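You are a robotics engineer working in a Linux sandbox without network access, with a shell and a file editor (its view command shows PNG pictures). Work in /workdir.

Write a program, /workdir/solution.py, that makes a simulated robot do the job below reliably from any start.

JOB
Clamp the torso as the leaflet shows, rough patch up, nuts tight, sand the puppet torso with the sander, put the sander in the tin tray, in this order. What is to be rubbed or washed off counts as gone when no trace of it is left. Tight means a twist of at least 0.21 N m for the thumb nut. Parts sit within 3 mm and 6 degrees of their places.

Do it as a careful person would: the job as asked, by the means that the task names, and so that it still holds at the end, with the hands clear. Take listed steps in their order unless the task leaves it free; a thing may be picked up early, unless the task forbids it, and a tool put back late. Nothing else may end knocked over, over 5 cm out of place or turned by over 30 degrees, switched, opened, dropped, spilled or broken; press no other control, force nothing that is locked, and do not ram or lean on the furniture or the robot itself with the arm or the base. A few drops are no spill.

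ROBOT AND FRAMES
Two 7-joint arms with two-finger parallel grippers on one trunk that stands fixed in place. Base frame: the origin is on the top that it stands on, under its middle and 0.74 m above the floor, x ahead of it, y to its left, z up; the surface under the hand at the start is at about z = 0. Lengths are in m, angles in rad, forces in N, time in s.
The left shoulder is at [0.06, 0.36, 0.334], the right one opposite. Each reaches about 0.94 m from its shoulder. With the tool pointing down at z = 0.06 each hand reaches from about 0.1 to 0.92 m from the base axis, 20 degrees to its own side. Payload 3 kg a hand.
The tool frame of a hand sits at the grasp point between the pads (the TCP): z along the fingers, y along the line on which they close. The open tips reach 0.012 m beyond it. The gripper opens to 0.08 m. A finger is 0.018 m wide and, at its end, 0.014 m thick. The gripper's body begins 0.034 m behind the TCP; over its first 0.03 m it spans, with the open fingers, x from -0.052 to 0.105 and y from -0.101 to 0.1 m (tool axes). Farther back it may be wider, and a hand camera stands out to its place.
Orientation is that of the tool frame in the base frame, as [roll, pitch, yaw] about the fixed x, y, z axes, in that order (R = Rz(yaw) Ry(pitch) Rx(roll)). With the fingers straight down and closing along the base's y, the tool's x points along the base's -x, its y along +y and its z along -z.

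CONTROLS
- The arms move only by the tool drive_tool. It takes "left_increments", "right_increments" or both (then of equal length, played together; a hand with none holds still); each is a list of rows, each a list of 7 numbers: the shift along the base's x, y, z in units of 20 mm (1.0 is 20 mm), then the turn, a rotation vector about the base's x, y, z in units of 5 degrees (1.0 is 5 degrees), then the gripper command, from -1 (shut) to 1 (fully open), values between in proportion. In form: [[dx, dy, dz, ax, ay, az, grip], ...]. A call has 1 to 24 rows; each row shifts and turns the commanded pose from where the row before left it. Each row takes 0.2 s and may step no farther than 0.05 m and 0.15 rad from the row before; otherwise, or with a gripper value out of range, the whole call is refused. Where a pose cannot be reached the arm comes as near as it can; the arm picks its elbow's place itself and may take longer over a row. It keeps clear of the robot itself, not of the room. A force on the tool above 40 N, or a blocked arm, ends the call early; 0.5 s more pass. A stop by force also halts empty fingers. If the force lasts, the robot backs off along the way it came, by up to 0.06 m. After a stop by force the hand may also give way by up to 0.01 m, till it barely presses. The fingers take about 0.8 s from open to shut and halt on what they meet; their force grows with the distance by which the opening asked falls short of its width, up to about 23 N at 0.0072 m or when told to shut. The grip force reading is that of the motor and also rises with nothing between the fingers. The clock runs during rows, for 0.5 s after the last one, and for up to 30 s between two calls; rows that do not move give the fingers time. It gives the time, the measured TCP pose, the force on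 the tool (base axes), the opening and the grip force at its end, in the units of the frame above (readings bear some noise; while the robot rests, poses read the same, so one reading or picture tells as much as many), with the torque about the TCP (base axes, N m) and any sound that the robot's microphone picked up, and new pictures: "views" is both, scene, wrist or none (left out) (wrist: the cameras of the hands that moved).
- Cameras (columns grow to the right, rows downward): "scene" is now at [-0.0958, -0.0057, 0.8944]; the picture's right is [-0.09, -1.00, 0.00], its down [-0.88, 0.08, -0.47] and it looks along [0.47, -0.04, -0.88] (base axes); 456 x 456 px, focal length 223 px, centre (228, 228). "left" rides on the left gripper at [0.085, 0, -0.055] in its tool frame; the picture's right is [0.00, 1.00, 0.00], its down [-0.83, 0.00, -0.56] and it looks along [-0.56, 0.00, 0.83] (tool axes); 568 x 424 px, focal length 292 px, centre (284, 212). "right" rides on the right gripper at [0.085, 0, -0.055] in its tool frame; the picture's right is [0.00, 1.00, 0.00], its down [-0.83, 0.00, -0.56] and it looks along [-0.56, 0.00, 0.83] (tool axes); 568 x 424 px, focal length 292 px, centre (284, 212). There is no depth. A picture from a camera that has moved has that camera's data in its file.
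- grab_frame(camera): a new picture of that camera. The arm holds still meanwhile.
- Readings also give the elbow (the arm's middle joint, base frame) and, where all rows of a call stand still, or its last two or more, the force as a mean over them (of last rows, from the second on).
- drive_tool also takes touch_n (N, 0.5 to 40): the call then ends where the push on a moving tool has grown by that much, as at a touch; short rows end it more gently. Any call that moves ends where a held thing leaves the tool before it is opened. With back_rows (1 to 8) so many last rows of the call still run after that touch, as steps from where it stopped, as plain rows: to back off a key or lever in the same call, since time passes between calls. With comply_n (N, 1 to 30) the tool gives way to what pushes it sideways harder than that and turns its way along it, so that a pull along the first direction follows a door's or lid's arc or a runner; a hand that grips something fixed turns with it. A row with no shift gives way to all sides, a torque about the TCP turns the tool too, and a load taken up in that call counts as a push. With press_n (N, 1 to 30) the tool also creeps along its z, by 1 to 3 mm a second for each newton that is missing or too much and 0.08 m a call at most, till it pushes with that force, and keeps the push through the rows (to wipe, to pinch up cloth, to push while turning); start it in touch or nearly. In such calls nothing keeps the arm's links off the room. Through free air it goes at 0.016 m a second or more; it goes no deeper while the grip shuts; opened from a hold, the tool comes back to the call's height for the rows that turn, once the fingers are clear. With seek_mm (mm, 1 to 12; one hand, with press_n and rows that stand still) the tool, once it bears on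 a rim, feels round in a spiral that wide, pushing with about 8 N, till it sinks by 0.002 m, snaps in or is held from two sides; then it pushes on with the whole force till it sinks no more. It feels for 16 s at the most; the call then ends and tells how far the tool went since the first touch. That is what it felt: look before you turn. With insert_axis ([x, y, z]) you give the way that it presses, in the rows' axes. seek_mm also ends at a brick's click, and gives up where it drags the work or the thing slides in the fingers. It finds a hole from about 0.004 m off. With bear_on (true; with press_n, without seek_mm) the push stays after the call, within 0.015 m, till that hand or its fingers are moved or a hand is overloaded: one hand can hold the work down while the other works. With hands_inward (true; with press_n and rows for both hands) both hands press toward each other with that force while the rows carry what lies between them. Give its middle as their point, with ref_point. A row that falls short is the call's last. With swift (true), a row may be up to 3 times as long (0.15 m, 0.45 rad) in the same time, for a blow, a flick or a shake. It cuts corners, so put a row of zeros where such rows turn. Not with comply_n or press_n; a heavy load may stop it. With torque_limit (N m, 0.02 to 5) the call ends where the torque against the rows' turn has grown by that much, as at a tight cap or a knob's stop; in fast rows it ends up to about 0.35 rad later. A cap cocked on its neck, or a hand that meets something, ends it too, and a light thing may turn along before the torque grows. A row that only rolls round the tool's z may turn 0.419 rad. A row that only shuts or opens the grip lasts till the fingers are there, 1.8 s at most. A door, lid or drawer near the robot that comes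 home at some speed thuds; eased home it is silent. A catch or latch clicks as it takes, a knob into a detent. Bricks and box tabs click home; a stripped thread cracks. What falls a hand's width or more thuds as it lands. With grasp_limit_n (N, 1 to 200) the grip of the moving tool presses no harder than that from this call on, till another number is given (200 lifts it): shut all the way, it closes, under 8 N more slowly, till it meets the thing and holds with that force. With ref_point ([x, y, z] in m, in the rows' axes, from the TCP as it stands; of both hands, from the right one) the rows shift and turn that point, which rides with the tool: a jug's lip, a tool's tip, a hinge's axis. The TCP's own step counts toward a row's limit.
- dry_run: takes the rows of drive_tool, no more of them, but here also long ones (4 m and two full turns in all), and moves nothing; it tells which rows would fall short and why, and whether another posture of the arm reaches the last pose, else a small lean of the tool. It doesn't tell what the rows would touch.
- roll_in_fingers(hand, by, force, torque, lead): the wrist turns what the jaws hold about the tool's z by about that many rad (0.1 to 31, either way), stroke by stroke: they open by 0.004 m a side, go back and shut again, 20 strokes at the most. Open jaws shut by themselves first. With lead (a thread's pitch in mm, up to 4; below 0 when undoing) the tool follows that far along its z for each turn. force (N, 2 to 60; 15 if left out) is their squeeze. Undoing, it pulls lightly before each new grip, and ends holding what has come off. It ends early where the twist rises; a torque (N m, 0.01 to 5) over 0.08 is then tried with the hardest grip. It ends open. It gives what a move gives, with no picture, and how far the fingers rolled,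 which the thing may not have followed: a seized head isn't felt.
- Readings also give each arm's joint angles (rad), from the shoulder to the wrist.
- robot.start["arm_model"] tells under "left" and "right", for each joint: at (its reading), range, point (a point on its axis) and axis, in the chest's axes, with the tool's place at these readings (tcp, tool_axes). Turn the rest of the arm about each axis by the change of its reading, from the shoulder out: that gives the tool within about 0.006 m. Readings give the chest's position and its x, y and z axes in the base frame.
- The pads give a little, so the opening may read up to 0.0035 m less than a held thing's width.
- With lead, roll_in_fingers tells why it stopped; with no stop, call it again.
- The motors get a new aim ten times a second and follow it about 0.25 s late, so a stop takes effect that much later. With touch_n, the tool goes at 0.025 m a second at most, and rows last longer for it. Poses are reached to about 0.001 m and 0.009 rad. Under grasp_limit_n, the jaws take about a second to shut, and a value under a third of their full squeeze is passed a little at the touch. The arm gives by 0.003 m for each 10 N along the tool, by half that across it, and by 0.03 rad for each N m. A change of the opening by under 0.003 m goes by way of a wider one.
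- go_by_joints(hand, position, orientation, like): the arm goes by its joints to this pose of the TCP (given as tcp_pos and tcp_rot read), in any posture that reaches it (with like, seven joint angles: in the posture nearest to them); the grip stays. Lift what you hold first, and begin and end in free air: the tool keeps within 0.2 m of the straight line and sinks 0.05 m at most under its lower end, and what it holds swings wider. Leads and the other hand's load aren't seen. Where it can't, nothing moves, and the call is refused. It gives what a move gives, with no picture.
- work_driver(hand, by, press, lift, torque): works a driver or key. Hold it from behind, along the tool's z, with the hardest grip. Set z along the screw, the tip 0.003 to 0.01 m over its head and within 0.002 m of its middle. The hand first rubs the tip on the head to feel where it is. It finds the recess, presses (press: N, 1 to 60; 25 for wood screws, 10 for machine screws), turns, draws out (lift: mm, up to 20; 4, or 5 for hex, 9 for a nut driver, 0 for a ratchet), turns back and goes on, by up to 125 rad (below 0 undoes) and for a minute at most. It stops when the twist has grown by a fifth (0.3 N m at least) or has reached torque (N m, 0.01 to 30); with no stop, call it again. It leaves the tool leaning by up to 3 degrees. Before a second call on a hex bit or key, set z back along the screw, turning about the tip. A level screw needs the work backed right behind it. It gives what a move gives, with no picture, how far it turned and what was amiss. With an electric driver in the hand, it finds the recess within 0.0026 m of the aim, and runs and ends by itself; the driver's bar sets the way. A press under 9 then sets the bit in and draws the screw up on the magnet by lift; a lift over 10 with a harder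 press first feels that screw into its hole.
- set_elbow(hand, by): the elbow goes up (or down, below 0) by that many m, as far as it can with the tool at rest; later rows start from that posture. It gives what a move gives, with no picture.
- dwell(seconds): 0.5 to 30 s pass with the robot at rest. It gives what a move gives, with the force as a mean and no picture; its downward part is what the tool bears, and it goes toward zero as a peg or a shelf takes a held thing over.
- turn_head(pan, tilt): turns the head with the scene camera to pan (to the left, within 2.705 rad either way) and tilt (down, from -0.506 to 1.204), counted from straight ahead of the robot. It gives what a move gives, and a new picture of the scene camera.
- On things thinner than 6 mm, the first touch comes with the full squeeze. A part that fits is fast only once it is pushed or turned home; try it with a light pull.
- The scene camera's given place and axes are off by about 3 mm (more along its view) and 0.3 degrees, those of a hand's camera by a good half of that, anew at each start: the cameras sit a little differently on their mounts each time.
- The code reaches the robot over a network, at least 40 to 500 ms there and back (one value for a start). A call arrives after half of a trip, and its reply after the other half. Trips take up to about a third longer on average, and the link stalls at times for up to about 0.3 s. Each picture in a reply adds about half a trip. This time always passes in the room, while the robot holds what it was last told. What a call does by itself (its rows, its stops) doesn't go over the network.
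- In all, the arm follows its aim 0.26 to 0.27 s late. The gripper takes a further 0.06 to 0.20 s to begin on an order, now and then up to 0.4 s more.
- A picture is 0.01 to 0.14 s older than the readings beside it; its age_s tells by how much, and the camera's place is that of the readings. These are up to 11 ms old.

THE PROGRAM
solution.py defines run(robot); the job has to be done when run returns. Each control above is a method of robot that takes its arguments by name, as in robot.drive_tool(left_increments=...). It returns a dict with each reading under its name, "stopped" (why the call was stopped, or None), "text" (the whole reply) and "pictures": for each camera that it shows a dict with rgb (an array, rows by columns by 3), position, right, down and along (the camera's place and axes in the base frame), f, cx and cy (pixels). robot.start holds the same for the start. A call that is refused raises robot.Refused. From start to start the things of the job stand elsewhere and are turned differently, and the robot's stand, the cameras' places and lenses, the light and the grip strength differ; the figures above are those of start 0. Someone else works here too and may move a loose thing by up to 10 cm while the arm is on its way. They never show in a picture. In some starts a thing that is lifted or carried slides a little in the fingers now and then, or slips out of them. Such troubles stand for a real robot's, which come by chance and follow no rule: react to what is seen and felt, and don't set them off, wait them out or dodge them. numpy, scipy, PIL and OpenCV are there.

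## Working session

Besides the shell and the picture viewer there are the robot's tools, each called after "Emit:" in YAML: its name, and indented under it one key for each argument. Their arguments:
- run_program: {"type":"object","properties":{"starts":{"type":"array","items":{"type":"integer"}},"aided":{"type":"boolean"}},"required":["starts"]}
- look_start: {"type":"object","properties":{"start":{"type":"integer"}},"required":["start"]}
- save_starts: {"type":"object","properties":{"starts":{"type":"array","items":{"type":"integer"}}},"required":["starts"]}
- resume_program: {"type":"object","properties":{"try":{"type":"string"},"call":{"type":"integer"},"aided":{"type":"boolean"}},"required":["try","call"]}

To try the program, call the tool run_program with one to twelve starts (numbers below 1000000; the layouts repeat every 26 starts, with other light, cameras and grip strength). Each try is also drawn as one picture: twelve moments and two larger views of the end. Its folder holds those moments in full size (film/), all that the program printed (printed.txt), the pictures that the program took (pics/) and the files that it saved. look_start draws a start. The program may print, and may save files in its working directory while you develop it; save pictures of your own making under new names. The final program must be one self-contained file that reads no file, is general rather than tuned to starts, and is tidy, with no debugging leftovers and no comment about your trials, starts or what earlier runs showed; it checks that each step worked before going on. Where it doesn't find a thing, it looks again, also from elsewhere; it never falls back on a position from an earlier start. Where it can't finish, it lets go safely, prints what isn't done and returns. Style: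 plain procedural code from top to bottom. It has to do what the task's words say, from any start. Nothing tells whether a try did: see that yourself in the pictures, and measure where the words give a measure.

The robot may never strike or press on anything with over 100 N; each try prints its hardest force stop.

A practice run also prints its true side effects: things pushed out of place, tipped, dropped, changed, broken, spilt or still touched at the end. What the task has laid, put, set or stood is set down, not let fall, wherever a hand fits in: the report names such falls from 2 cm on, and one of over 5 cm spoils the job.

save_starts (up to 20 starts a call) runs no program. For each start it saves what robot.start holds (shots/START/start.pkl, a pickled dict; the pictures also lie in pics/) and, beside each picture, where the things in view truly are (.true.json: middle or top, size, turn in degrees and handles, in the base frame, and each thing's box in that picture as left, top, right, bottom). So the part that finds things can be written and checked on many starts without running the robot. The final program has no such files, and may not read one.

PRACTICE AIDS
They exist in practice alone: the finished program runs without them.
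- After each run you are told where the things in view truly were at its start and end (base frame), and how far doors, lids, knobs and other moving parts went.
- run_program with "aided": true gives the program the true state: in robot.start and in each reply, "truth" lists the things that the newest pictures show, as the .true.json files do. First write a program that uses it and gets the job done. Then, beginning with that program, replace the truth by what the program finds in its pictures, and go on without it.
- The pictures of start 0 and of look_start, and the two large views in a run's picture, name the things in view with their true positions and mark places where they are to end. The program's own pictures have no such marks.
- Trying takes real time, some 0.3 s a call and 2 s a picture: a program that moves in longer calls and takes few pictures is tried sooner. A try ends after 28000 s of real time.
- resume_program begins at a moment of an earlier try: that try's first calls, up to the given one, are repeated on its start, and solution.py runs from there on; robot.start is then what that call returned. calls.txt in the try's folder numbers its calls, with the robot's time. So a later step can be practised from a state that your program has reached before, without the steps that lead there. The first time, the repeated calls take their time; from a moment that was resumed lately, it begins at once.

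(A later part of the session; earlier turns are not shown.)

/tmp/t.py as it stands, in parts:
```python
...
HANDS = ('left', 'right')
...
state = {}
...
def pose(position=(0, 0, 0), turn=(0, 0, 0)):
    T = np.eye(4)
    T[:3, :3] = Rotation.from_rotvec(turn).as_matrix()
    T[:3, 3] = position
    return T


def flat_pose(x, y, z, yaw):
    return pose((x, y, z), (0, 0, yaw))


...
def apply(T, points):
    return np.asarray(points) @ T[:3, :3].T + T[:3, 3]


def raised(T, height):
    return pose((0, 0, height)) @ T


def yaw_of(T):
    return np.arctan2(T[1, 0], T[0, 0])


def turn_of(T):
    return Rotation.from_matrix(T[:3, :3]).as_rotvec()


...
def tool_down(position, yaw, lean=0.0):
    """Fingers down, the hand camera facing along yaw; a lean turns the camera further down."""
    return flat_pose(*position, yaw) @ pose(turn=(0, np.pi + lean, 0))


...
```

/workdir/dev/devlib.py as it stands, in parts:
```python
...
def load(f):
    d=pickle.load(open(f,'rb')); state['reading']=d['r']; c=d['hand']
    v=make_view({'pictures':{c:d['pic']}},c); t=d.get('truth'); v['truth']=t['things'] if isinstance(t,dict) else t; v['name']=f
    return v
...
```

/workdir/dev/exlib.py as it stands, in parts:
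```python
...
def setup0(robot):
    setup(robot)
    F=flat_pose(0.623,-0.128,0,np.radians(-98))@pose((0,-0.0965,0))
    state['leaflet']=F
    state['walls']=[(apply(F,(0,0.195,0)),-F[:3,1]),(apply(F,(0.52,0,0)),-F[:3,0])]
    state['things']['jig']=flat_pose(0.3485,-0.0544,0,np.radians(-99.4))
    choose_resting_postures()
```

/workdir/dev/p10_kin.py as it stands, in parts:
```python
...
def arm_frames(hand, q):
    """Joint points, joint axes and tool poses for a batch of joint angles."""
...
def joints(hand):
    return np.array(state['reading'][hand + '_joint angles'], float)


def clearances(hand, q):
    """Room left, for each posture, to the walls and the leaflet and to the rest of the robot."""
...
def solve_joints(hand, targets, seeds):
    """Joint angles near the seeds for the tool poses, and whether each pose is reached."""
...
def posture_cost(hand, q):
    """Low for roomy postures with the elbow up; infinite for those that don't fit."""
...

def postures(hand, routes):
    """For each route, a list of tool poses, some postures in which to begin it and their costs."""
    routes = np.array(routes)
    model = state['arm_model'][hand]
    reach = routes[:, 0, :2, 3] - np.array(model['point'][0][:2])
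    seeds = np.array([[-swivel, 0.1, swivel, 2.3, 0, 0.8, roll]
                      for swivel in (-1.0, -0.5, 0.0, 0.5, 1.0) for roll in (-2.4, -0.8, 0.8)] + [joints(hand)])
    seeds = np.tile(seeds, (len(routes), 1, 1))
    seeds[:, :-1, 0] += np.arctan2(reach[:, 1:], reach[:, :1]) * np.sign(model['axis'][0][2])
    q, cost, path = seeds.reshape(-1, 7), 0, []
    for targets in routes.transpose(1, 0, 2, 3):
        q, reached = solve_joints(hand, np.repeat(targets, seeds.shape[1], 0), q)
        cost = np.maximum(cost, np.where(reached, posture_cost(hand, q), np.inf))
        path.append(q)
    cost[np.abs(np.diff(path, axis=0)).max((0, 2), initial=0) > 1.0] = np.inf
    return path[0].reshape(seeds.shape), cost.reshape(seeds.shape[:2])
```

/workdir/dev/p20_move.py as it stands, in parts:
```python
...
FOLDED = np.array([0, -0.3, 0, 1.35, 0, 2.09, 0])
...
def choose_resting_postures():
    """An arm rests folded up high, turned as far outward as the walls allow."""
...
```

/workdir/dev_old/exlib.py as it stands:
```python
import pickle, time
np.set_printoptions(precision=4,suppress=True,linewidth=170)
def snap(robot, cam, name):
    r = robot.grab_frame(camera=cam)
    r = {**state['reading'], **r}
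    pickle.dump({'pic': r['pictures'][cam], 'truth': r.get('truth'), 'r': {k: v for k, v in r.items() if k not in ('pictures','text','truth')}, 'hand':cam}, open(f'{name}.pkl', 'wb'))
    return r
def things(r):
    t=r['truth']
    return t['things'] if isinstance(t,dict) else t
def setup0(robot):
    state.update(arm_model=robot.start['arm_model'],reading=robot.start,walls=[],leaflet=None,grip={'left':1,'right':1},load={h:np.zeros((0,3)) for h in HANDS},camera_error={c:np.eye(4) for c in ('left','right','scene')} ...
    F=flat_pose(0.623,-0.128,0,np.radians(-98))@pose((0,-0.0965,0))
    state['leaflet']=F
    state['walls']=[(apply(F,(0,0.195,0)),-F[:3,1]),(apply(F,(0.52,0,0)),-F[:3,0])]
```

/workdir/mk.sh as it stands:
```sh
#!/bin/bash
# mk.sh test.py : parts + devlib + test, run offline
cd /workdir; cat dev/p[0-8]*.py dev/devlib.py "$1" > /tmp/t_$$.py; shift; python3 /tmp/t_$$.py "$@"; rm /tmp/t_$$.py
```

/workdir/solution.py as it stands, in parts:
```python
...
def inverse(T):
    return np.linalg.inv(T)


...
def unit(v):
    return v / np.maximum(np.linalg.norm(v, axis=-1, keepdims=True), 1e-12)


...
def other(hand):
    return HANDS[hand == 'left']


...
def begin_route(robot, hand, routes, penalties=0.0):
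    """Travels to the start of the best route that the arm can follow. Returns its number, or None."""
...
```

```bash
cd /workdir && cat > dev/offlib.py <<'E'
TT=pickle.load(open('dev/TT.pk','rb'))
TRUE={'cradle':'waist cradle','bar':'clamp bar','torso':'puppet torso','nut':'thumb nut','sander':'sander','tray':'tin tray'}
def true_poses(truth,name):
    out=[]
    for t in truth:
        if t['name']==TRUE[name.split()[-1]]:
            z=t['centre'][2] if name=='torso' else t['foot_top_z'][0]
            out.append(flat_pose(t['centre'][0],t['centre'][1],z,np.radians(t['yaw']+(30 if 'nut' in name else 0))))
    return out
def show(T): return f'{T[:3,3]*1000} rot {np.degrees(turn_of(T))}'
def layout(s):
    st=pickle.load(open(f'shots/{s}/start.pkl','rb'))
    state.update(arm_model=st['arm_model'],reading=st,opening={h:0.08 for h in HANDS},held={},things={},random=np.random.default_rng(0),resting={h:FOLDED for h in HANDS})
    L=[t for t in TT[s] if t['name']=='leaflet'][0]
    F=flat_pose(L['centre'][0],L['centre'][1],0,np.radians(L['yaw']))@pose((0,-0.0965,0))
    state['leaflet']=F
    state['walls']=[(apply(F,(0,0.195,0)),-F[:3,1]),(apply(F,(0.54,0,0)),-F[:3,0])]
    choose_resting_postures()
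    return st
E
sed -i 's#dev/devlib.py "\$1"#dev/devlib.py dev/offlib.py "$1"#' mk.sh
cat > dev/t9.py <<'E'
G={'cradle':[flat_pose(0,0,0,a)@tool_down((0,0.036,0.036),b) for b in (np.pi/2,-np.pi/2) for a in (0,np.pi)],
'bar':[flat_pose(0,0,0,a)@tool_down((0,0.036,0.027),b) for b in (np.pi/2,-np.pi/2) for a in (0,np.pi)],
'torso':[tool_down((-0.02,0,0.007),a) for a in (0,np.pi)],'nut':[tool_down((0,0,0.014),a) for a in np.arange(6)*np.pi/3],'sander':[tool_down((0,0,0.021),a) for a in (np.pi/2,-np.pi/2)]}
t0=time.time()
for s in range(26):
    layout(s); out=''
    for n in G:
        for T in true_poses(TT[s],n):
            c=[postures(h,[[raised(T@g,0.115),T@g] for g in G[n]])[1].min(1) for h in HANDS]
            if n in('cradle','bar'): out+=f' {n} {c[0][:2].min():.1f}/{c[1][:2].min():.1f}({c[0][2:].min():.1f}/{c[1][2:].min():.1f})'
            else: out+=f' {n} {c[0].min():.1f}/{c[1].min():.1f}'
    print(s,out)
print(time.time()-t0)
E
./mk.sh dev/t9.py
```

```text
0  cradle 1.0/0.0(1.0/0.0) bar 3.0/inf(3.2/inf) torso 0.3/0.4 nut 0.7/0.1 nut 5.2/inf sander 0.0/inf
1  cradle 4.3/inf(3.8/inf) bar 0.2/2.1(0.0/2.7) torso inf/2.7 nut 0.1/inf nut 4.4/inf sander inf/inf
2  cradle 4.3/inf(4.3/inf) bar 0.4/inf(0.4/inf) torso inf/2.2 nut 1.4/inf nut 0.0/0.4 sander inf/inf
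3  cradle 3.6/0.5(3.9/1.8) bar inf/inf(inf/inf) torso inf/0.4 nut 0.6/inf nut 0.6/inf sander 2.7/4.5
4  cradle 3.4/5.7(0.1/inf) bar 2.9/inf(2.9/inf) torso inf/2.3 nut 0.3/1.9 nut 3.9/inf sander inf/inf
5  cradle 4.9/6.7(4.9/6.7) bar 1.1/inf(0.2/inf) torso inf/1.1 nut 0.5/0.5 nut inf/0.8 sander 0.4/inf
6  cradle 4.9/0.3(7.0/0.0) bar 2.1/inf(2.1/inf) torso 0.0/0.1 nut 0.0/0.0 nut 0.0/inf sander 0.2/0.8
7  cradle 2.0/inf(0.3/inf) bar 5.4/inf(5.5/inf) torso inf/2.6 nut 0.1/inf nut 0.9/inf sander 0.3/0.3
8  cradle 0.1/0.0(0.0/0.0) bar 6.0/inf(1.6/inf) torso 0.0/0.2 nut 0.0/0.8 nut inf/inf sander inf/inf
9  cradle 0.0/0.0(0.0/0.0) bar 0.1/inf(0.1/inf) torso 0.0/0.6 nut 2.1/inf nut 5.6/inf sander 4.7/4.4
10  cradle 2.2/0.0(2.2/0.0) bar 3.5/inf(0.5/inf) torso 0.0/inf nut 0.0/2.8 nut 0.8/0.7 sander 1.9/1.9
11  cradle 4.9/0.9(2.1/0.9) bar 0.0/0.7(0.0/0.7) torso 0.0/1.0 nut 1.3/inf nut 0.0/inf sander inf/inf
12  cradle 1.4/1.1(0.6/0.0) bar 0.3/0.8(0.1/1.3) torso inf/5.2 nut inf/inf nut 3.1/inf sander inf/inf
13  cradle 0.0/0.0(0.5/0.0) bar 0.9/inf(0.5/inf) torso 0.0/0.3 nut 0.0/1.2 nut 3.3/inf sander inf/3.0
14  cradle inf/4.0(inf/4.2) bar 1.5/inf(4.8/inf) torso 0.0/0.8 nut 3.1/inf nut 3.9/inf sander 0.0/inf
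15  cradle 4.1/2.1(4.0/0.0) bar inf/inf(1.2/inf) torso 0.0/inf nut 0.8/0.8 nut 0.0/2.3 sander 4.3/4.2
16  cradle 0.0/0.0(0.0/0.0) bar 0.0/2.4(0.0/4.5) torso 0.0/0.0 nut 0.3/inf nut 3.3/inf sander inf/inf
17  cradle inf/inf(1.6/1.6) bar 0.4/1.1(0.2/inf) torso inf/2.7 nut inf/0.0 nut 0.0/inf sander 0.3/0.0
18  cradle 0.0/0.0(0.0/0.0) bar 0.5/inf(0.7/inf) torso 0.0/1.0 nut 0.7/inf nut 0.2/inf sander inf/inf
19  cradle 3.1/2.5(0.9/0.0) bar inf/inf(inf/inf) torso 4.1/0.3 nut 1.3/inf nut 0.3/inf sander 0.0/inf
20  cradle inf/inf(1.5/1.2) bar 0.3/0.6(0.1/0.7) torso inf/2.0 nut inf/3.1 nut 0.8/inf sander 0.7/inf
21  cradle 1.9/0.0(3.7/0.0) bar inf/inf(inf/inf) torso 0.7/0.4 nut 0.2/1.2 nut 0.0/inf sander 0.3/inf
22  cradle inf/1.4(4.0/0.1) bar 0.0/0.5(0.0/0.5) torso 0.5/inf nut 0.6/inf nut 0.0/inf sander 0.1/1.5
23  cradle 5.2/4.1(3.2/0.0) bar 1.0/inf(0.1/inf) torso inf/4.6 nut 0.2/1.3 nut inf/3.7 sander 1.7/inf
24  cradle 1.0/inf(0.4/inf) bar 0.8/0.0(0.8/0.8) torso inf/inf nut 0.1/inf nut 0.3/0.1 sander inf/inf
25  cradle 2.7/inf(1.7/inf) bar inf/1.0(inf/1.0) torso inf/2.9 nut 0.1/4.2 nut 3.8/inf sander 0.2/0.3
24.3886239528656
```

```bash
cd /workdir && cat > dev/t10.py <<'E'
layout(0); state['walls']=[]; state['leaflet']=None
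print(np.array(state['arm_model']['right']['range']).T); print(np.array(state['arm_model']['right']['point'])); print(np.array(state['arm_model']['right']['axis']),state['arm_model']['right']['at'])
h='right'; low,high=np.array(state['arm_model'][h]['range']).T
rs=np.random.default_rng(0)
for r in np.arange(0.12,0.36,0.02):
  out=f'{r:.2f}'
  for z in (0.014,0.07,0.13):
    T=tool_down((0.06+r*0.8,-0.36+r*0.6,z),0.64)
    seeds=rs.uniform(low,high,(300,7)); q,ok=solve_joints(h,np.tile(T,(300,1,1)),seeds); q,ok=solve_joints(h,np.tile(T,(300,1,1)),q)
    q=q[ok]
    if not len(q): out+=' none'; continue
    c=posture_cost(h,q); sp=np.minimum(q-low,high-q).min(1); i=c.argmin() if np.isfinite(c.min()) else sp.argmax()
    out+=f' | {c[i]:.1f} mine {postures(h,[[T]])[1].min():.1f} q={q[i].round(1)} body {clearances(h,q[i])[1][0]:.3f}'
  print(out)
E
./mk.sh dev/t10.py
```

```text
[[-2.8623 -1.7279 -2.8623  0.1047 -2.8623 -0.576  -3.6477]
 [ 2.8623  1.7279  2.8623  3.0369  2.8623  3.1241  2.0769]]
[[ 0.06   -0.36    0.    ]
 [ 0.06   -0.36    0.    ]
 [ 0.1049 -0.3562  0.3128]
 [ 0.1857 -0.3448  0.3011]
 [ 0.5505 -0.2924  0.165 ]
 [ 0.5505 -0.2924  0.165 ]
 [ 0.6375 -0.2797  0.058 ]]
[[ 0.      0.      1.    ]
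 [-0.084   0.9965  0.    ]
 [ 0.1421  0.012   0.9898]
 [-0.1392  0.9902  0.008 ]
 [ 0.8356  0.1218 -0.5356]
 [-0.1442  0.9895  0.    ]
 [ 0.      0.     -1.    ]] [0.08412, 0.14312, 0.0562, 1.99317, -0.00942, 1.00548, 0.14486]
0.12 | inf mine inf q=[ 1.1  0.3 -0.2  3.   2.8  0.2 -2.5] body -0.077 none none
0.14 | inf mine inf q=[ 1.   0.3 -0.1  2.9  2.8  0.1 -2.5] body -0.058 | inf mine inf q=[-0.3  0.1  1.2  3.   2.7 -0.1 -2.5] body -0.046 | inf mine inf q=[-1.9  0.3  2.7  3.   2.8 -0.4 -2.7] body -0.042
0.16 | inf mine inf q=[ 1.   0.3 -0.1  2.9  2.7  0.1 -2.5] body -0.039 | inf mine inf q=[ 0.   0.1  0.8  2.9  2.7 -0.2 -2.5] body -0.030 | inf mine inf q=[-1.7  0.2  2.5  3.   2.8 -0.4 -2.6] body -0.023
0.18 | inf mine inf q=[ 0.9  0.3 -0.   2.8  2.7  0.  -2.5] body -0.019 | inf mine inf q=[ 1.6  0.2 -1.3  3.  -2.3 -0.2  2. ] body -0.012 | inf mine inf q=[-1.5  0.2  2.3  2.9  2.8 -0.4 -2.6] body -0.003
0.20 | inf mine inf q=[ 1.1  0.3 -0.1  2.8  2.3  0.  -2. ] body 0.001 | 6.1 mine inf q=[ 0.   0.2  0.9  2.8  2.5 -0.2 -2.3] body 0.007 | 6.4 mine inf q=[ 2.  -0.3 -1.1  2.9  2.6 -0.5 -2.4] body 0.016
0.22 | 3.9 mine inf q=[ 0.8  0.4  0.1  2.8  2.4 -0.  -2.2] body 0.021 | 3.5 mine inf q=[ 0.1  0.2  0.7  2.8  2.6 -0.3 -2.4] body 0.026 | 4.3 mine inf q=[ 2.1 -0.2 -1.3  2.8  2.6 -0.5 -2.5] body 0.036
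0.24 | 1.9 mine inf q=[ 0.8  0.4  0.1  2.8  2.2 -0.  -1.9] body 0.041 | 1.9 mine inf q=[ 0.   0.3  0.8  2.7  2.4 -0.3 -2.3] body 0.045 | 3.3 mine inf q=[ 2.3 -0.3 -1.5  2.7  2.6 -0.5 -2.4] body 0.056
0.26 | 0.8 mine 1.9 q=[ 0.7  0.4  0.2  2.8  1.9 -0.1 -1.6] body 0.061 | 1.0 mine inf q=[ 0.1  0.3  0.7  2.7  2.5 -0.3 -2.4] body 0.065 | 3.0 mine inf q=[-0.6  0.2  1.4  2.7  2.6 -0.5 -2.5] body 0.076
0.28 | 0.4 mine 0.4 q=[ 0.9  0.4 -0.5  2.7 -1.8 -0.2  1.6] body 0.080 | 1.4 mine inf q=[ 0.2  0.3  0.5  2.6  2.7 -0.3 -2.6] body 0.084 | 3.2 mine inf q=[-0.5  0.3  1.3  2.6  2.6 -0.5 -2.5] body 0.096
0.30 | 0.3 mine 0.3 q=[ 1.1  0.3 -0.2  2.8  1.4  0.1 -1.1] body 0.100 | 1.1 mine inf q=[-1.2  0.9  1.4  2.9 -1.5  0.9  1. ] body 0.081 | 1.8 mine 3.0 q=[ 1.8 -1.1 -1.5  2.9 -1.3  1.1  0.9] body 0.067
0.32 | 0.2 mine 0.2 q=[ 1.1  0.4 -0.2  2.8  1.3  0.1 -1. ] body 0.116 | 0.8 mine 1.8 q=[-0.9  0.4  1.3  2.9 -1.1  0.4  0.8] body 0.087 | 1.2 mine 1.6 q=[ 1.7 -0.6 -1.3  2.9 -1.   0.7  0.7] body 0.074
0.34 | 0.1 mine 0.1 q=[ 1.   0.4 -0.1  2.8  1.   0.1 -0.7] body 0.118 | 0.5 mine 0.7 q=[-0.9  0.5  1.3  2.8 -1.2  0.5  0.8] body 0.109 | 0.6 mine 0.9 q=[ 1.9 -0.9 -1.5  2.8 -1.3  1.   0.8] body 0.104
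```

```bash
cd /workdir && python3 - <<'E'
s=open('dev/p10_kin.py').read()
s=s[:s.index('def postures(')]+'''def postures(hand, routes):
    """For each route, a list of tool poses, some postures in which to begin it and their costs."""
    routes = np.array(routes)
    model = state['arm_model'][hand]
    seeds = [[-swivel, 0.3, swivel, 2.3 + 0.2 * abs(wrist), wrist, 0.7 - 0.35 * abs(wrist), 0]
             for swivel in (-1.0, -0.5, 0.0, 0.5, 1.0) for wrist in (-2.4, -1.2, 0.0, 1.2, 2.4)]
    seeds = np.tile(seeds + [joints(hand)], (len(routes), 1, 1))
    reach = routes[:, 0, :2, 3] - np.array(model['point'][0][:2])
    seeds[:, :-1, 0] += np.arctan2(reach[:, 1:], reach[:, :1]) * np.sign(model['axis'][0][2])
    routes = np.repeat(routes, seeds.shape[1], 0)
    q, cost, path = seeds.reshape(-1, 7), 0, []
    _, axes, tools = arm_frames(hand, q)
    now, wanted = tools[:, :3, 0], routes[:, 0, :3, 0]
    roll = np.arctan2((np.cross(now, wanted) * axes[:, 6]).sum(1), (now * wanted).sum(1))
    middle = np.mean(model['range'][6])
    q[:, 6] = (q[:, 6] + roll - middle + np.pi) % (2 * np.pi) + middle - np.pi
    for targets in routes.transpose(1, 0, 2, 3):
        q, reached = solve_joints(hand, targets, q)
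        cost = np.maximum(cost, np.where(reached, posture_cost(hand, q), np.inf))
        path.append(q)
    cost[np.abs(np.diff(path, axis=0)).max((0, 2), initial=0) > 1.0] = np.inf
    return path[0].reshape(seeds.shape), cost.reshape(seeds.shape[:2])
'''
open('dev/p10_kin.py','w').write(s)
E
./mk.sh dev/t9.py
```

```text
0  cradle 1.0/0.0(1.0/0.0) bar 3.0/inf(3.2/inf) torso 0.3/0.4 nut 0.7/0.1 nut 5.2/inf sander 0.0/inf
1  cradle 4.2/inf(inf/inf) bar 0.2/2.0(0.0/2.9) torso inf/2.7 nut 0.1/inf nut 4.4/8.4 sander inf/inf
2  cradle 4.3/inf(4.3/inf) bar 0.4/inf(0.4/inf) torso inf/2.2 nut 1.4/inf nut 0.0/0.4 sander inf/inf
3  cradle 3.6/0.5(3.6/1.8) bar inf/inf(inf/inf) torso inf/0.4 nut 0.5/inf nut 0.6/inf sander 2.7/4.7
4  cradle 3.4/5.7(0.1/inf) bar 2.9/5.2(2.9/5.3) torso inf/2.3 nut 0.3/2.2 nut 4.1/inf sander inf/inf
5  cradle 4.9/6.7(4.9/6.0) bar 1.1/inf(0.2/inf) torso inf/1.1 nut 0.5/0.5 nut inf/0.8 sander 0.4/inf
6  cradle 4.9/0.3(7.0/0.0) bar 2.1/inf(2.1/inf) torso 0.0/0.1 nut 0.0/0.0 nut 0.0/3.2 sander 0.2/0.9
7  cradle 2.0/inf(0.3/inf) bar 5.5/6.8(5.5/6.6) torso inf/2.6 nut 0.1/inf nut 0.9/inf sander 0.3/0.3
8  cradle 0.1/0.0(0.0/0.0) bar inf/inf(1.6/inf) torso 0.0/0.2 nut 0.0/0.8 nut inf/inf sander inf/inf
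9  cradle 0.0/0.0(0.0/0.0) bar 0.1/inf(0.1/inf) torso 0.0/0.6 nut 2.1/3.3 nut inf/7.3 sander 4.7/4.4
10  cradle 2.2/0.0(2.2/0.0) bar 3.5/inf(0.5/inf) torso 0.0/inf nut 0.0/2.9 nut 0.8/0.7 sander 1.9/1.9
11  cradle 4.9/0.9(2.1/0.9) bar 0.0/0.7(0.0/0.7) torso 0.0/1.0 nut 1.3/inf nut 0.0/3.3 sander inf/inf
12  cradle 1.4/1.1(0.6/0.0) bar 0.3/0.8(0.1/1.3) torso inf/5.2 nut inf/3.2 nut 3.1/6.4 sander inf/inf
13  cradle 0.0/0.0(0.5/0.0) bar 0.9/5.5(0.5/inf) torso 0.0/0.3 nut 0.0/1.4 nut 3.3/6.8 sander inf/3.1
14  cradle inf/4.0(inf/inf) bar 1.5/4.9(4.8/6.9) torso 0.0/0.8 nut 3.1/7.6 nut 3.9/7.6 sander 0.0/inf
15  cradle 4.1/2.1(3.8/0.0) bar inf/inf(1.2/4.6) torso 0.0/inf nut 0.8/0.8 nut 0.0/2.3 sander 4.3/4.2
16  cradle 0.0/0.0(0.0/0.0) bar 0.0/2.9(0.0/4.4) torso 0.0/0.0 nut 0.3/3.2 nut 3.3/6.7 sander inf/inf
17  cradle inf/inf(1.6/1.6) bar 0.4/1.1(0.2/4.2) torso inf/2.7 nut inf/0.0 nut 0.0/inf sander 0.3/0.0
18  cradle 0.0/0.0(0.0/0.0) bar 0.5/inf(0.7/inf) torso 0.0/1.0 nut 0.7/3.3 nut 0.2/inf sander inf/inf
19  cradle 3.1/2.5(0.9/0.0) bar inf/inf(inf/inf) torso 4.1/0.3 nut 1.3/inf nut 0.3/inf sander 0.0/4.2
20  cradle inf/inf(1.5/1.2) bar 0.3/0.6(0.1/0.7) torso inf/2.0 nut inf/3.0 nut 0.8/3.2 sander 0.7/inf
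21  cradle 1.9/0.0(3.7/0.0) bar inf/inf(inf/inf) torso 0.8/0.4 nut 0.2/1.2 nut 0.0/inf sander 0.3/inf
22  cradle inf/1.4(4.1/0.1) bar 0.0/0.5(0.0/0.5) torso 0.5/inf nut 0.6/inf nut 0.0/inf sander 0.1/1.8
23  cradle 5.2/4.1(3.0/0.0) bar 0.8/inf(0.1/inf) torso inf/4.6 nut 0.2/1.3 nut inf/3.8 sander 1.7/inf
24  cradle 1.0/5.9(0.4/inf) bar 0.8/0.0(0.8/0.8) torso inf/inf nut 0.1/3.7 nut 0.3/0.1 sander inf/inf
25  cradle 2.7/inf(1.7/inf) bar inf/1.0(inf/1.0) torso inf/2.9 nut 0.1/5.6 nut 3.8/7.5 sander 0.2/0.3
34.47387075424194
```

```bash
cd /workdir && cat > dev/t11.py <<'E'
G={'cradle':[flat_pose(0,0,0,a)@tool_down((0,0.036,0.036),b) for b in (np.pi/2,-np.pi/2) for a in (0,np.pi)],
'bar':[flat_pose(0,0,0,a)@tool_down((0,0.036,0.027),b) for b in (np.pi/2,-np.pi/2) for a in (0,np.pi)],
'torso':[tool_down((-0.02,0,0.007),a) for a in (0,np.pi)],'nut':[tool_down((0,0,0.014),a) for a in np.arange(6)*np.pi/3],'sander':[tool_down((0,0,0.021),a) for a in (np.pi/2,-np.pi/2)]}
for s,n in [(1,'sander'),(2,'sander'),(4,'sander'),(8,'sander'),(11,'sander'),(12,'sander'),(16,'sander'),(18,'sander'),(24,'sander'),(24,'torso'),(3,'bar'),(19,'bar'),(21,'bar'),(8,'nut')]:
  layout(s)
  for T in true_poses(TT[s],n):
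    print(s,n,T[:2,3],round(np.degrees(yaw_of(T))),'r',[round(float(np.hypot(T[0,3]-0.06,T[1,3]-y)),2) for y in (0.36,-0.36)])
    for h in HANDS:
        low,high=np.array(state['arm_model'][h]['range']).T; out='   '+h
        for dz in (0,0.115):
            R=np.array([[raised(T@g,dz)] for g in G[n]]); q,c=postures(h,R); q=q.reshape(-1,7)
            ok=np.linalg.norm(arm_frames(h,q)[2][:,:3,3]-np.repeat(R[:,0,:3,3],26,0),axis=1)<0.002
            sp=np.minimum(q-low,high-q); room,body=clearances(h,q)
            sc=np.where(ok,np.minimum(np.minimum(room,body),sp.min(1)/5),-9); i=sc.argmax()
            out+=f' | {ok[i]} spare {sp[i].min():.2f}@{sp[i].argmin()+1} room {room[i]:.3f} body {body[i]:.3f}'
        print(out)
E
./mk.sh dev/t11.py
```

```text
1 sander [ 0.255 -0.432] -114 r [0.82, 0.21]
   left | False spare 0.00@2 room 0.180 body -0.013 | False spare 0.00@5 room 0.223 body -0.059
   right | True spare 0.26@4 room 0.210 body 0.062 | True spare 0.10@6 room 0.195 body 0.024
2 sander [ 0.484 -0.16 ] 51 r [0.67, 0.47]
   left | True spare 0.88@2 room 0.001 body 0.237 | True spare 0.71@7 room 0.058 body 0.192
   right | True spare 0.19@7 room 0.001 body 0.239 | True spare 0.55@4 room 0.058 body 0.202
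4 sander [ 0.511 -0.198] 59 r [0.72, 0.48]
   left | True spare 0.54@2 room 0.005 body 0.065 | True spare 0.46@7 room 0.061 body 0.070
   right | True spare 0.63@4 room 0.005 body 0.224 | True spare 0.57@4 room 0.061 body 0.206
8 sander [ 0.34  -0.429] -20 r [0.84, 0.29]
   left | False spare 0.00@2 room 0.090 body 0.075 | False spare 0.00@6 room 0.351 body -0.014
   right | True spare 0.34@6 room 0.081 body 0.094 | True spare 0.03@6 room 0.138 body 0.110
11 sander [ 0.444 -0.182] 2 r [0.66, 0.42]
   left | True spare 0.00@7 room -0.003 body 0.192 | True spare 0.35@7 room 0.053 body 0.245
   right | True spare 0.00@7 room -0.003 body 0.235 | True spare 0.38@4 room 0.053 body 0.150
12 sander [ 0.472 -0.15 ] 36 r [0.66, 0.46]
   left | True spare 0.67@2 room 0.002 body 0.269 | True spare 0.48@7 room 0.059 body 0.197
   right | True spare 0.56@4 room 0.002 body 0.204 | True spare 0.51@4 room 0.059 body 0.190
16 sander [ 0.43  -0.357] 6 r [0.81, 0.37]
   left | False spare 0.00@2 room 0.029 body 0.100 | True spare 0.34@4 room 0.062 body 0.117
   right | True spare 0.33@4 room 0.005 body 0.134 | True spare 0.23@4 room 0.061 body 0.103
18 sander [ 0.217 -0.249] -149 r [0.63, 0.19]
   left | True spare 0.97@2 room 0.216 body -0.002 | True spare 1.12@4 room 0.272 body 0.014
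   right | True spare 0.06@4 room 0.178 body -0.002 | True spare 0.11@6 room 0.222 body 0.014
24 sander [ 0.223 -0.284] 28 r [0.66, 0.18]
   left | True spare 0.65@2 room 0.161 body -0.014 | True spare 1.12@2 room 0.248 body 0.001
   right | True spare 0.00@4 room 0.246 body -0.013 | True spare 0.01@7 room 0.303 body 0.001
24 torso [0.06  0.172] -177 r [0.19, 0.53]
   left | True spare 0.10@7 room 0.127 body -0.007 | True spare 0.04@6 room 0.204 body 0.009
   right | True spare 0.60@7 room 0.179 body -0.007 | True spare 0.60@7 room 0.204 body 0.009
3 bar [ 0.108 -0.203] -123 r [0.57, 0.16]
   left | True spare 0.43@7 room 0.300 body -0.004 | True spare 0.79@4 room 0.309 body 0.011
   right | True spare 0.16@4 room 0.182 body -0.004 | True spare 0.08@6 room 0.130 body 0.011
19 bar [ 0.195 -0.287] -160 r [0.66, 0.15]
   left | True spare 0.85@7 room 0.176 body -0.024 | True spare 0.83@7 room 0.176 body -0.008
   right | True spare 0.00@4 room 0.101 body -0.023 | True spare 0.00@7 room 0.011 body -0.008
21 bar [ 0.203 -0.284] 20 r [0.66, 0.16]
   left | True spare 0.64@7 room 0.226 body -0.016 | True spare 1.11@4 room 0.282 body -0.001
   right | True spare 0.07@4 room 0.178 body -0.016 | True spare 0.00@7 room 0.090 body -0.001
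8 nut [ 0.277 -0.091] 138 r [0.5, 0.35]
   left | True spare 0.79@4 room 0.186 body 0.151 | True spare 0.67@4 room 0.243 body 0.167
   right | True spare 0.36@4 room 0.212 body 0.126 | True spare 0.17@4 room 0.233 body 0.084
8 nut [ 0.239 -0.527] -92 r [0.9, 0.24]
   left | False spare 0.00@6 room 0.184 body -0.034 | False spare 0.00@2 room 0.266 body -0.125
   right | True spare 0.36@5 room 0.124 body 0.100 | True spare 0.10@5 room 0.131 body 0.072
```

```bash
cd /workdir && cat > dev/ex11.py <<'E'
def run(robot):
    setup0(robot); hand='left'
    d=np.array([0.8,0.6,0]); base=np.array([0.06,-0.36,0]); b=np.arctan2(0.6,0.8)
    for yaw in (np.pi,0,np.pi/2):
        P=base+d*0.27
        print('route',begin_route(robot,hand,[[tool_down(P+[0,0,0.14],b+yaw)]]))
        for z in (0.02,0.14,0.22):
            rows=[[0,0,(z-0.14)/0.02,0,0,0,1]]+[[*(-d*0.01/0.02),0,0,0,1]]*22
            r=robot.dry_run(left_increments=rows)
            print(round(yaw,1),z,r['text'][:420])
E
cat dev/p[0-4]*.py dev/exlib.py dev/exlib2.py dev/ex11.py > solution.py
```

```text
(no output)
```

Emit:
run_program:
  starts: [0]
  aided: true

```text
start 0: the program ran to its end; ended at 19 s after 14 calls; force stops 0; side effects: none; picture: runs/017_start0/film.png
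truly, at the start (base frame, m): waist cradle middle [0.262, 0.109, 0.017], turned -71.0 degrees; puppet torso middle [0.419, 0.271, 0.031], turned -96.0 degrees; clamp bar middle [0.151, -0.12, 0.013], turned 132.0 degrees; thumb nut middle [0.195, 0.037, 0.009], turned -43.0 degrees; thumb nut middle [0.197, -0.289, 0.009], turned 11.0 degrees; sander middle [0.24, -0.214, 0.016], turned 145.0 degrees; jig tray top [0.386, -0.406, 0.004], turned -67.0 degrees; leaflet middle [0.623, -0.128, 0.133], turned -98.0 degrees; tin tray middle [0.386, -0.406, 0.009], turned -67.0 degrees; torso rest middle [0.419, 0.272, 0.014], turned -96.0 degrees
truly, at the end (base frame, m): waist cradle middle [0.262, 0.109, 0.017], turned -71.0 degrees; puppet torso middle [0.419, 0.271, 0.031], turned -96.0 degrees; clamp bar middle [0.151, -0.12, 0.013], turned 132.0 degrees; thumb nut middle [0.195, 0.037, 0.009], turned -43.0 degrees; thumb nut middle [0.197, -0.289, 0.009], turned 11.0 degrees; sander middle [0.24, -0.214, 0.016], turned 145.0 degrees; jig tray top [0.386, -0.406, 0.004], turned -67.0 degrees; tin tray middle [0.386, -0.406, 0.009], turned -67.0 degrees; leaflet middle [0.623, -0.128, 0.133], turned -98.0 degrees
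route 0
3.1 0.02 left hand would fall short: row 13, 14, 15, 16, 17, 18, 19, 20, 21, 22, 23 (row 13: the arm would meet the robot's body; short by 0.006 m and 0.0 rad; no clear posture reaches the last pose from here)
3.1 0.14 left hand would fall short: row 13, 14, 15, 16, 17, 18, 19, 20, 21, 22, 23 (row 13: the arm would meet the other arm; short by 0.01 m and 0.0 rad; no clear posture reaches the last pose from here)
3.1 0.22 left hand would fall short: row 13, 14, 15, 16, 17, 18, 19, 20, 21, 22, 23 (row 13: the arm would meet the other arm; short by 0.009 m and 0.0 rad; no clear posture reaches the last pose from here)
route 0
0 0.02 left hand would fall short: row 7, 8, 9, 10, 11, 12, 13, 14, 15, 16, 17, 18, 19, 20, 21, 22, 23 (row 7: the arm would meet the robot's body; short by 0.004 m and 0.0 rad; no clear posture reaches the last pose from here)
0 0.14 left hand would fall short: row 9, 10, 11, 12, 13, 14, 15, 16, 17, 18, 19, 20, 21, 22, 23 (row 9: the arm would meet the other arm; short by 0.007 m and 0.0 rad; no clear posture reaches the last pose from here)
0 0.22 left hand would fall short: row 10, 11, 12, 13, 14, 15, 16, 17, 18, 19, 20, 21, 22, 23 (row 10: the arm would meet the other arm; short by 0.01 m and 0.0 rad; no clear posture reaches the last pose from here)
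route 0
1.6 0.02 left hand would fall short: row 8, 9, 10, 11, 12, 13, 14, 15, 16, 17, 18, 19, 20, 21, 22, 23 (row 8: the arm would meet the robot's body; short by 0.005 m and 0.0 rad; no clear posture reaches the last pose from here)
1.6 0.14 left hand would fall short: row 12, 13, 14, 15, 16, 17, 18, 19, 20, 21, 22, 23 (row 12: the arm would meet the other arm; short by 0.01 m and 0.0 rad; no clear posture reaches the last pose from here)
1.6 0.22 left hand would fall short: row 8, 9, 10, 11, 12, 13, 14, 15, 16, 17, 18, 19, 20, 21, 22, 23 (row 8: the arm would meet the other arm; short by 0.008 m and 0.0 rad; no clear posture reaches the last pose from here)
```

```bash
cd /workdir && cat > dev/ex11.py <<'E'
import re
def probe(robot,hand,T,step):
    A=state['aim'][hand]
    up=T.copy(); up[2,3]=A[2,3]
    rows=[[*((up[:3,3]-A[:3,3])/0.02),*(np.degrees(turn_of(up@inverse(A)))/5),1],[0,0,(T[2,3]-A[2,3])/0.02,0,0,0,1]]+[[*(step/0.02),0,0,0,1]]*22
    t=robot.dry_run(**{hand+'_increments':np.array(rows).tolist()})['text']
    m=re.search(r'\(row (\d+): ([^;]*); short by ([\d.]+) m',t)
    if not m: return None,t[:30]
    k=int(m[1]); return T[:3,3]+step*(k-2)-unit(step)*float(m[3]),f'{k} {m[2][-14:]}'
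def run(robot):
    setup0(robot); out=[]
    for hand,centre,bearings,r0 in (('left',(0.06,-0.36),(10,37,60,80),0.28),('right',(0,0),(0,-35,-70,40),0.25)):
      for b in np.radians(bearings):
        d=np.array([np.cos(b),np.sin(b),0]); P=np.array([*centre,0])+d*r0
        for yaw,lean in ((np.pi,0),(np.pi,-0.5),(0,0),(np.pi/2,0),(np.pi*0.75,0)):
            if begin_route(robot,hand,[[tool_down(P+[0,0,0.15],b+yaw,lean)]]) is None: continue
            line=f'{hand} b={np.degrees(b):.0f} yaw={yaw:.1f} lean={lean}:'
            for z in (0.02,0.08,0.14):
                T=tool_down(P+[0,0,z],b+yaw,lean); p,why=probe(robot,hand,T,-d*0.01)
                if p is not None:
                    T[:3,3]=p; out.append((hand,T,why,joints(hand),joints(other(hand)))); line+=f' {np.linalg.norm(p[:2]-centre):.3f} ({why})'
            print(line)
    pickle.dump(out,open('probe.pk','wb'))
E
cat dev/p[0-4]*.py dev/exlib.py dev/exlib2.py dev/ex11.py > solution.py
```

```text
(no output)
```

Emit:
run_program:
  starts: [0]
  aided: true

```text
start 0: the program ran to its end; ended at 127 s after 132 calls; force stops 0; side effects: none; picture: runs/018_start0/film.png
truly, at the start (base frame, m): waist cradle middle [0.262, 0.109, 0.017], turned -71.0 degrees; puppet torso middle [0.419, 0.271, 0.031], turned -96.0 degrees; clamp bar middle [0.151, -0.12, 0.013], turned 132.0 degrees; thumb nut middle [0.195, 0.037, 0.009], turned -43.0 degrees; thumb nut middle [0.197, -0.289, 0.009], turned 11.0 degrees; sander middle [0.24, -0.214, 0.016], turned 145.0 degrees; jig tray top [0.386, -0.406, 0.004], turned -67.0 degrees; leaflet middle [0.623, -0.128, 0.133], turned -98.0 degrees; tin tray middle [0.386, -0.406, 0.009], turned -67.0 degrees; torso rest middle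 [0.419, 0.272, 0.014], turned -96.0 degrees
truly, at the end (base frame, m): waist cradle middle [0.262, 0.109, 0.017], turned -71.0 degrees; clamp bar middle [0.151, -0.12, 0.013], turned 132.0 degrees; thumb nut middle [0.195, 0.037, 0.009], turned -43.0 degrees; thumb nut middle [0.197, -0.289, 0.009], turned 11.0 degrees; sander middle [0.24, -0.214, 0.016], turned 145.0 degrees; jig tray top [0.386, -0.406, 0.004], turned -67.0 degrees
ot's body) 0.131 (18 e robot's body) 0.121 (19 e robot's body)
left b=37 yaw=0.0 lean=0: 0.215 (9 e robot's body) 0.214 (9 e robot's body) 0.198 (11  the other arm)
left b=37 yaw=1.6 lean=0: 0.206 (10 e robot's body) 0.209 (10  the other arm) 0.169 (14  the other arm)
left b=37 yaw=2.4 lean=0: 0.176 (13 e robot's body) 0.170 (14 e robot's body) 0.158 (15  the other arm)
left b=60 yaw=3.1 lean=0: 0.156 (15 e robot's body) 0.181 (13  the other arm) 0.187 (12  the other arm)
left b=60 yaw=3.1 lean=-0.5: 0.130 (18 e robot's body) 0.131 (18 e robot's body) 0.119 (19 e robot's body)
left b=60 yaw=1.6 lean=0: 0.206 (10 e robot's body) 0.207 (10 e robot's body) 0.187 (12  the other arm)
left b=60 yaw=2.4 lean=0: 0.178 (13 e robot's body) 0.181 (13  the other arm) 0.187 (12  the other arm)
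left b=80 yaw=3.1 lean=0: 0.153 (15  the other arm) 0.190 (12  the other arm) 0.196 (11  the other arm)
left b=80 yaw=0.0 lean=0: 0.214 (9 e robot's body) 0.213 (10 e robot's body) 0.195 (11  the other arm)
left b=80 yaw=1.6 lean=0: 0.205 (10 e robot's body) 0.205 (10 e robot's body) 0.197 (11  the other arm)
left b=80 yaw=2.4 lean=0: 0.177 (13 e robot's body) 0.190 (12  the other arm) 0.197 (11  the other arm)
right b=0 yaw=3.1 lean=0: 0.086 (19 e robot's body) 0.067 (21 e robot's body) 0.050 (23 e robot's body)
right b=0 yaw=3.1 lean=-0.5: 0.060 (22 e robot's body) 0.033 (24 e robot's body)
right b=0 yaw=0.0 lean=0: 0.143 (14 e robot's body) 0.117 (16 e robot's body) 0.105 (17 e robot's body)
right b=0 yaw=1.6 lean=0: 0.137 (14 e robot's body) 0.115 (16 e robot's body) 0.101 (18 e robot's body)
right b=0 yaw=2.4 lean=0: 0.091 (19 e robot's body) 0.060 (22 e robot's body) 0.037 (24 e robot's body)
right b=-35 yaw=3.1 lean=-0.5: 0.059 (22 e robot's body) 0.036 (24 e robot's body)
right b=-35 yaw=1.6 lean=0: 0.263 (2  the shoulder)) 0.116 (16 e robot's body) 0.105 (17 e robot's body)
right b=-35 yaw=2.4 lean=0: 0.091 (19 e robot's body) 0.059 (22 e robot's body) 0.141 (14  the shoulder))
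right b=40 yaw=3.1 lean=0: 0.086 (19 e robot's body) 0.068 (21 e robot's body) 0.058 (22 e robot's body)
right b=40 yaw=3.1 lean=-0.5: 0.060 (22 e robot's body) 0.037 (24 e robot's body)
right b=40 yaw=0.0 lean=0: 0.143 (14 e robot's body) 0.119 (16 e robot's body) 0.109 (17 e robot's body)
right b=40 yaw=1.6 lean=0: 0.135 (14 e robot's body) 0.117 (16 e robot's body) 0.105 (17 e robot's body)
right b=40 yaw=2.4 lean=0: 0.093 (19 e robot's body) 0.060 (22 e robot's body) 0.048 (23 e robot's body)
```

```bash
cd /workdir && cat $(ls -d runs/* | tail -1)/printed.txt
```

```text
left b=10 yaw=3.1 lean=0: 0.157 (15 e robot's body) 0.161 (15 e robot's body) 0.169 (14  the other arm)
left b=10 yaw=3.1 lean=-0.5: 0.127 (18 e robot's body) 0.138 (17  the other arm) 0.109 (20 e robot's body)
left b=10 yaw=0.0 lean=0: 0.212 (10 e robot's body) 0.223 (9  the other arm) 0.180 (13  the other arm)
left b=10 yaw=1.6 lean=0: 0.204 (10 e robot's body) 0.220 (9  the other arm) 0.169 (14  the other arm)
left b=10 yaw=2.4 lean=0: 0.174 (13 e robot's body) 0.167 (14 e robot's body) 0.169 (14  the other arm)
left b=37 yaw=3.1 lean=0: 0.156 (15 e robot's body) 0.157 (15  the other arm) 0.157 (15  the other arm)
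left b=37 yaw=3.1 lean=-0.5: 0.129 (18 e robot's body) 0.131 (18 e robot's body) 0.121 (19 e robot's body)
left b=37 yaw=0.0 lean=0: 0.215 (9 e robot's body) 0.214 (9 e robot's body) 0.198 (11  the other arm)
left b=37 yaw=1.6 lean=0: 0.206 (10 e robot's body) 0.209 (10  the other arm) 0.169 (14  the other arm)
left b=37 yaw=2.4 lean=0: 0.176 (13 e robot's body) 0.170 (14 e robot's body) 0.158 (15  the other arm)
left b=60 yaw=3.1 lean=0: 0.156 (15 e robot's body) 0.181 (13  the other arm) 0.187 (12  the other arm)
left b=60 yaw=3.1 lean=-0.5: 0.130 (18 e robot's body) 0.131 (18 e robot's body) 0.119 (19 e robot's body)
left b=60 yaw=1.6 lean=0: 0.206 (10 e robot's body) 0.207 (10 e robot's body) 0.187 (12  the other arm)
left b=60 yaw=2.4 lean=0: 0.178 (13 e robot's body) 0.181 (13  the other arm) 0.187 (12  the other arm)
left b=80 yaw=3.1 lean=0: 0.153 (15  the other arm) 0.190 (12  the other arm) 0.196 (11  the other arm)
left b=80 yaw=0.0 lean=0: 0.214 (9 e robot's body) 0.213 (10 e robot's body) 0.195 (11  the other arm)
left b=80 yaw=1.6 lean=0: 0.205 (10 e robot's body) 0.205 (10 e robot's body) 0.197 (11  the other arm)
left b=80 yaw=2.4 lean=0: 0.177 (13 e robot's body) 0.190 (12  the other arm) 0.197 (11  the other arm)
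right b=0 yaw=3.1 lean=0: 0.086 (19 e robot's body) 0.067 (21 e robot's body) 0.050 (23 e robot's body)
right b=0 yaw=3.1 lean=-0.5: 0.060 (22 e robot's body) 0.033 (24 e robot's body)
right b=0 yaw=0.0 lean=0: 0.143 (14 e robot's body) 0.117 (16 e robot's body) 0.105 (17 e robot's body)
right b=0 yaw=1.6 lean=0: 0.137 (14 e robot's body) 0.115 (16 e robot's body) 0.101 (18 e robot's body)
right b=0 yaw=2.4 lean=0: 0.091 (19 e robot's body) 0.060 (22 e robot's body) 0.037 (24 e robot's body)
right b=-35 yaw=3.1 lean=-0.5: 0.059 (22 e robot's body) 0.036 (24 e robot's body)
right b=-35 yaw=1.6 lean=0: 0.263 (2  the shoulder)) 0.116 (16 e robot's body) 0.105 (17 e robot's body)
right b=-35 yaw=2.4 lean=0: 0.091 (19 e robot's body) 0.059 (22 e robot's body) 0.141 (14  the shoulder))
right b=40 yaw=3.1 lean=0: 0.086 (19 e robot's body) 0.068 (21 e robot's body) 0.058 (22 e robot's body)
right b=40 yaw=3.1 lean=-0.5: 0.060 (22 e robot's body) 0.037 (24 e robot's body)
right b=40 yaw=0.0 lean=0: 0.143 (14 e robot's body) 0.119 (16 e robot's body) 0.109 (17 e robot's body)
right b=40 yaw=1.6 lean=0: 0.135 (14 e robot's body) 0.117 (16 e robot's body) 0.105 (17 e robot's body)
right b=40 yaw=2.4 lean=0: 0.093 (19 e robot's body) 0.060 (22 e robot's body) 0.048 (23 e robot's body)
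```

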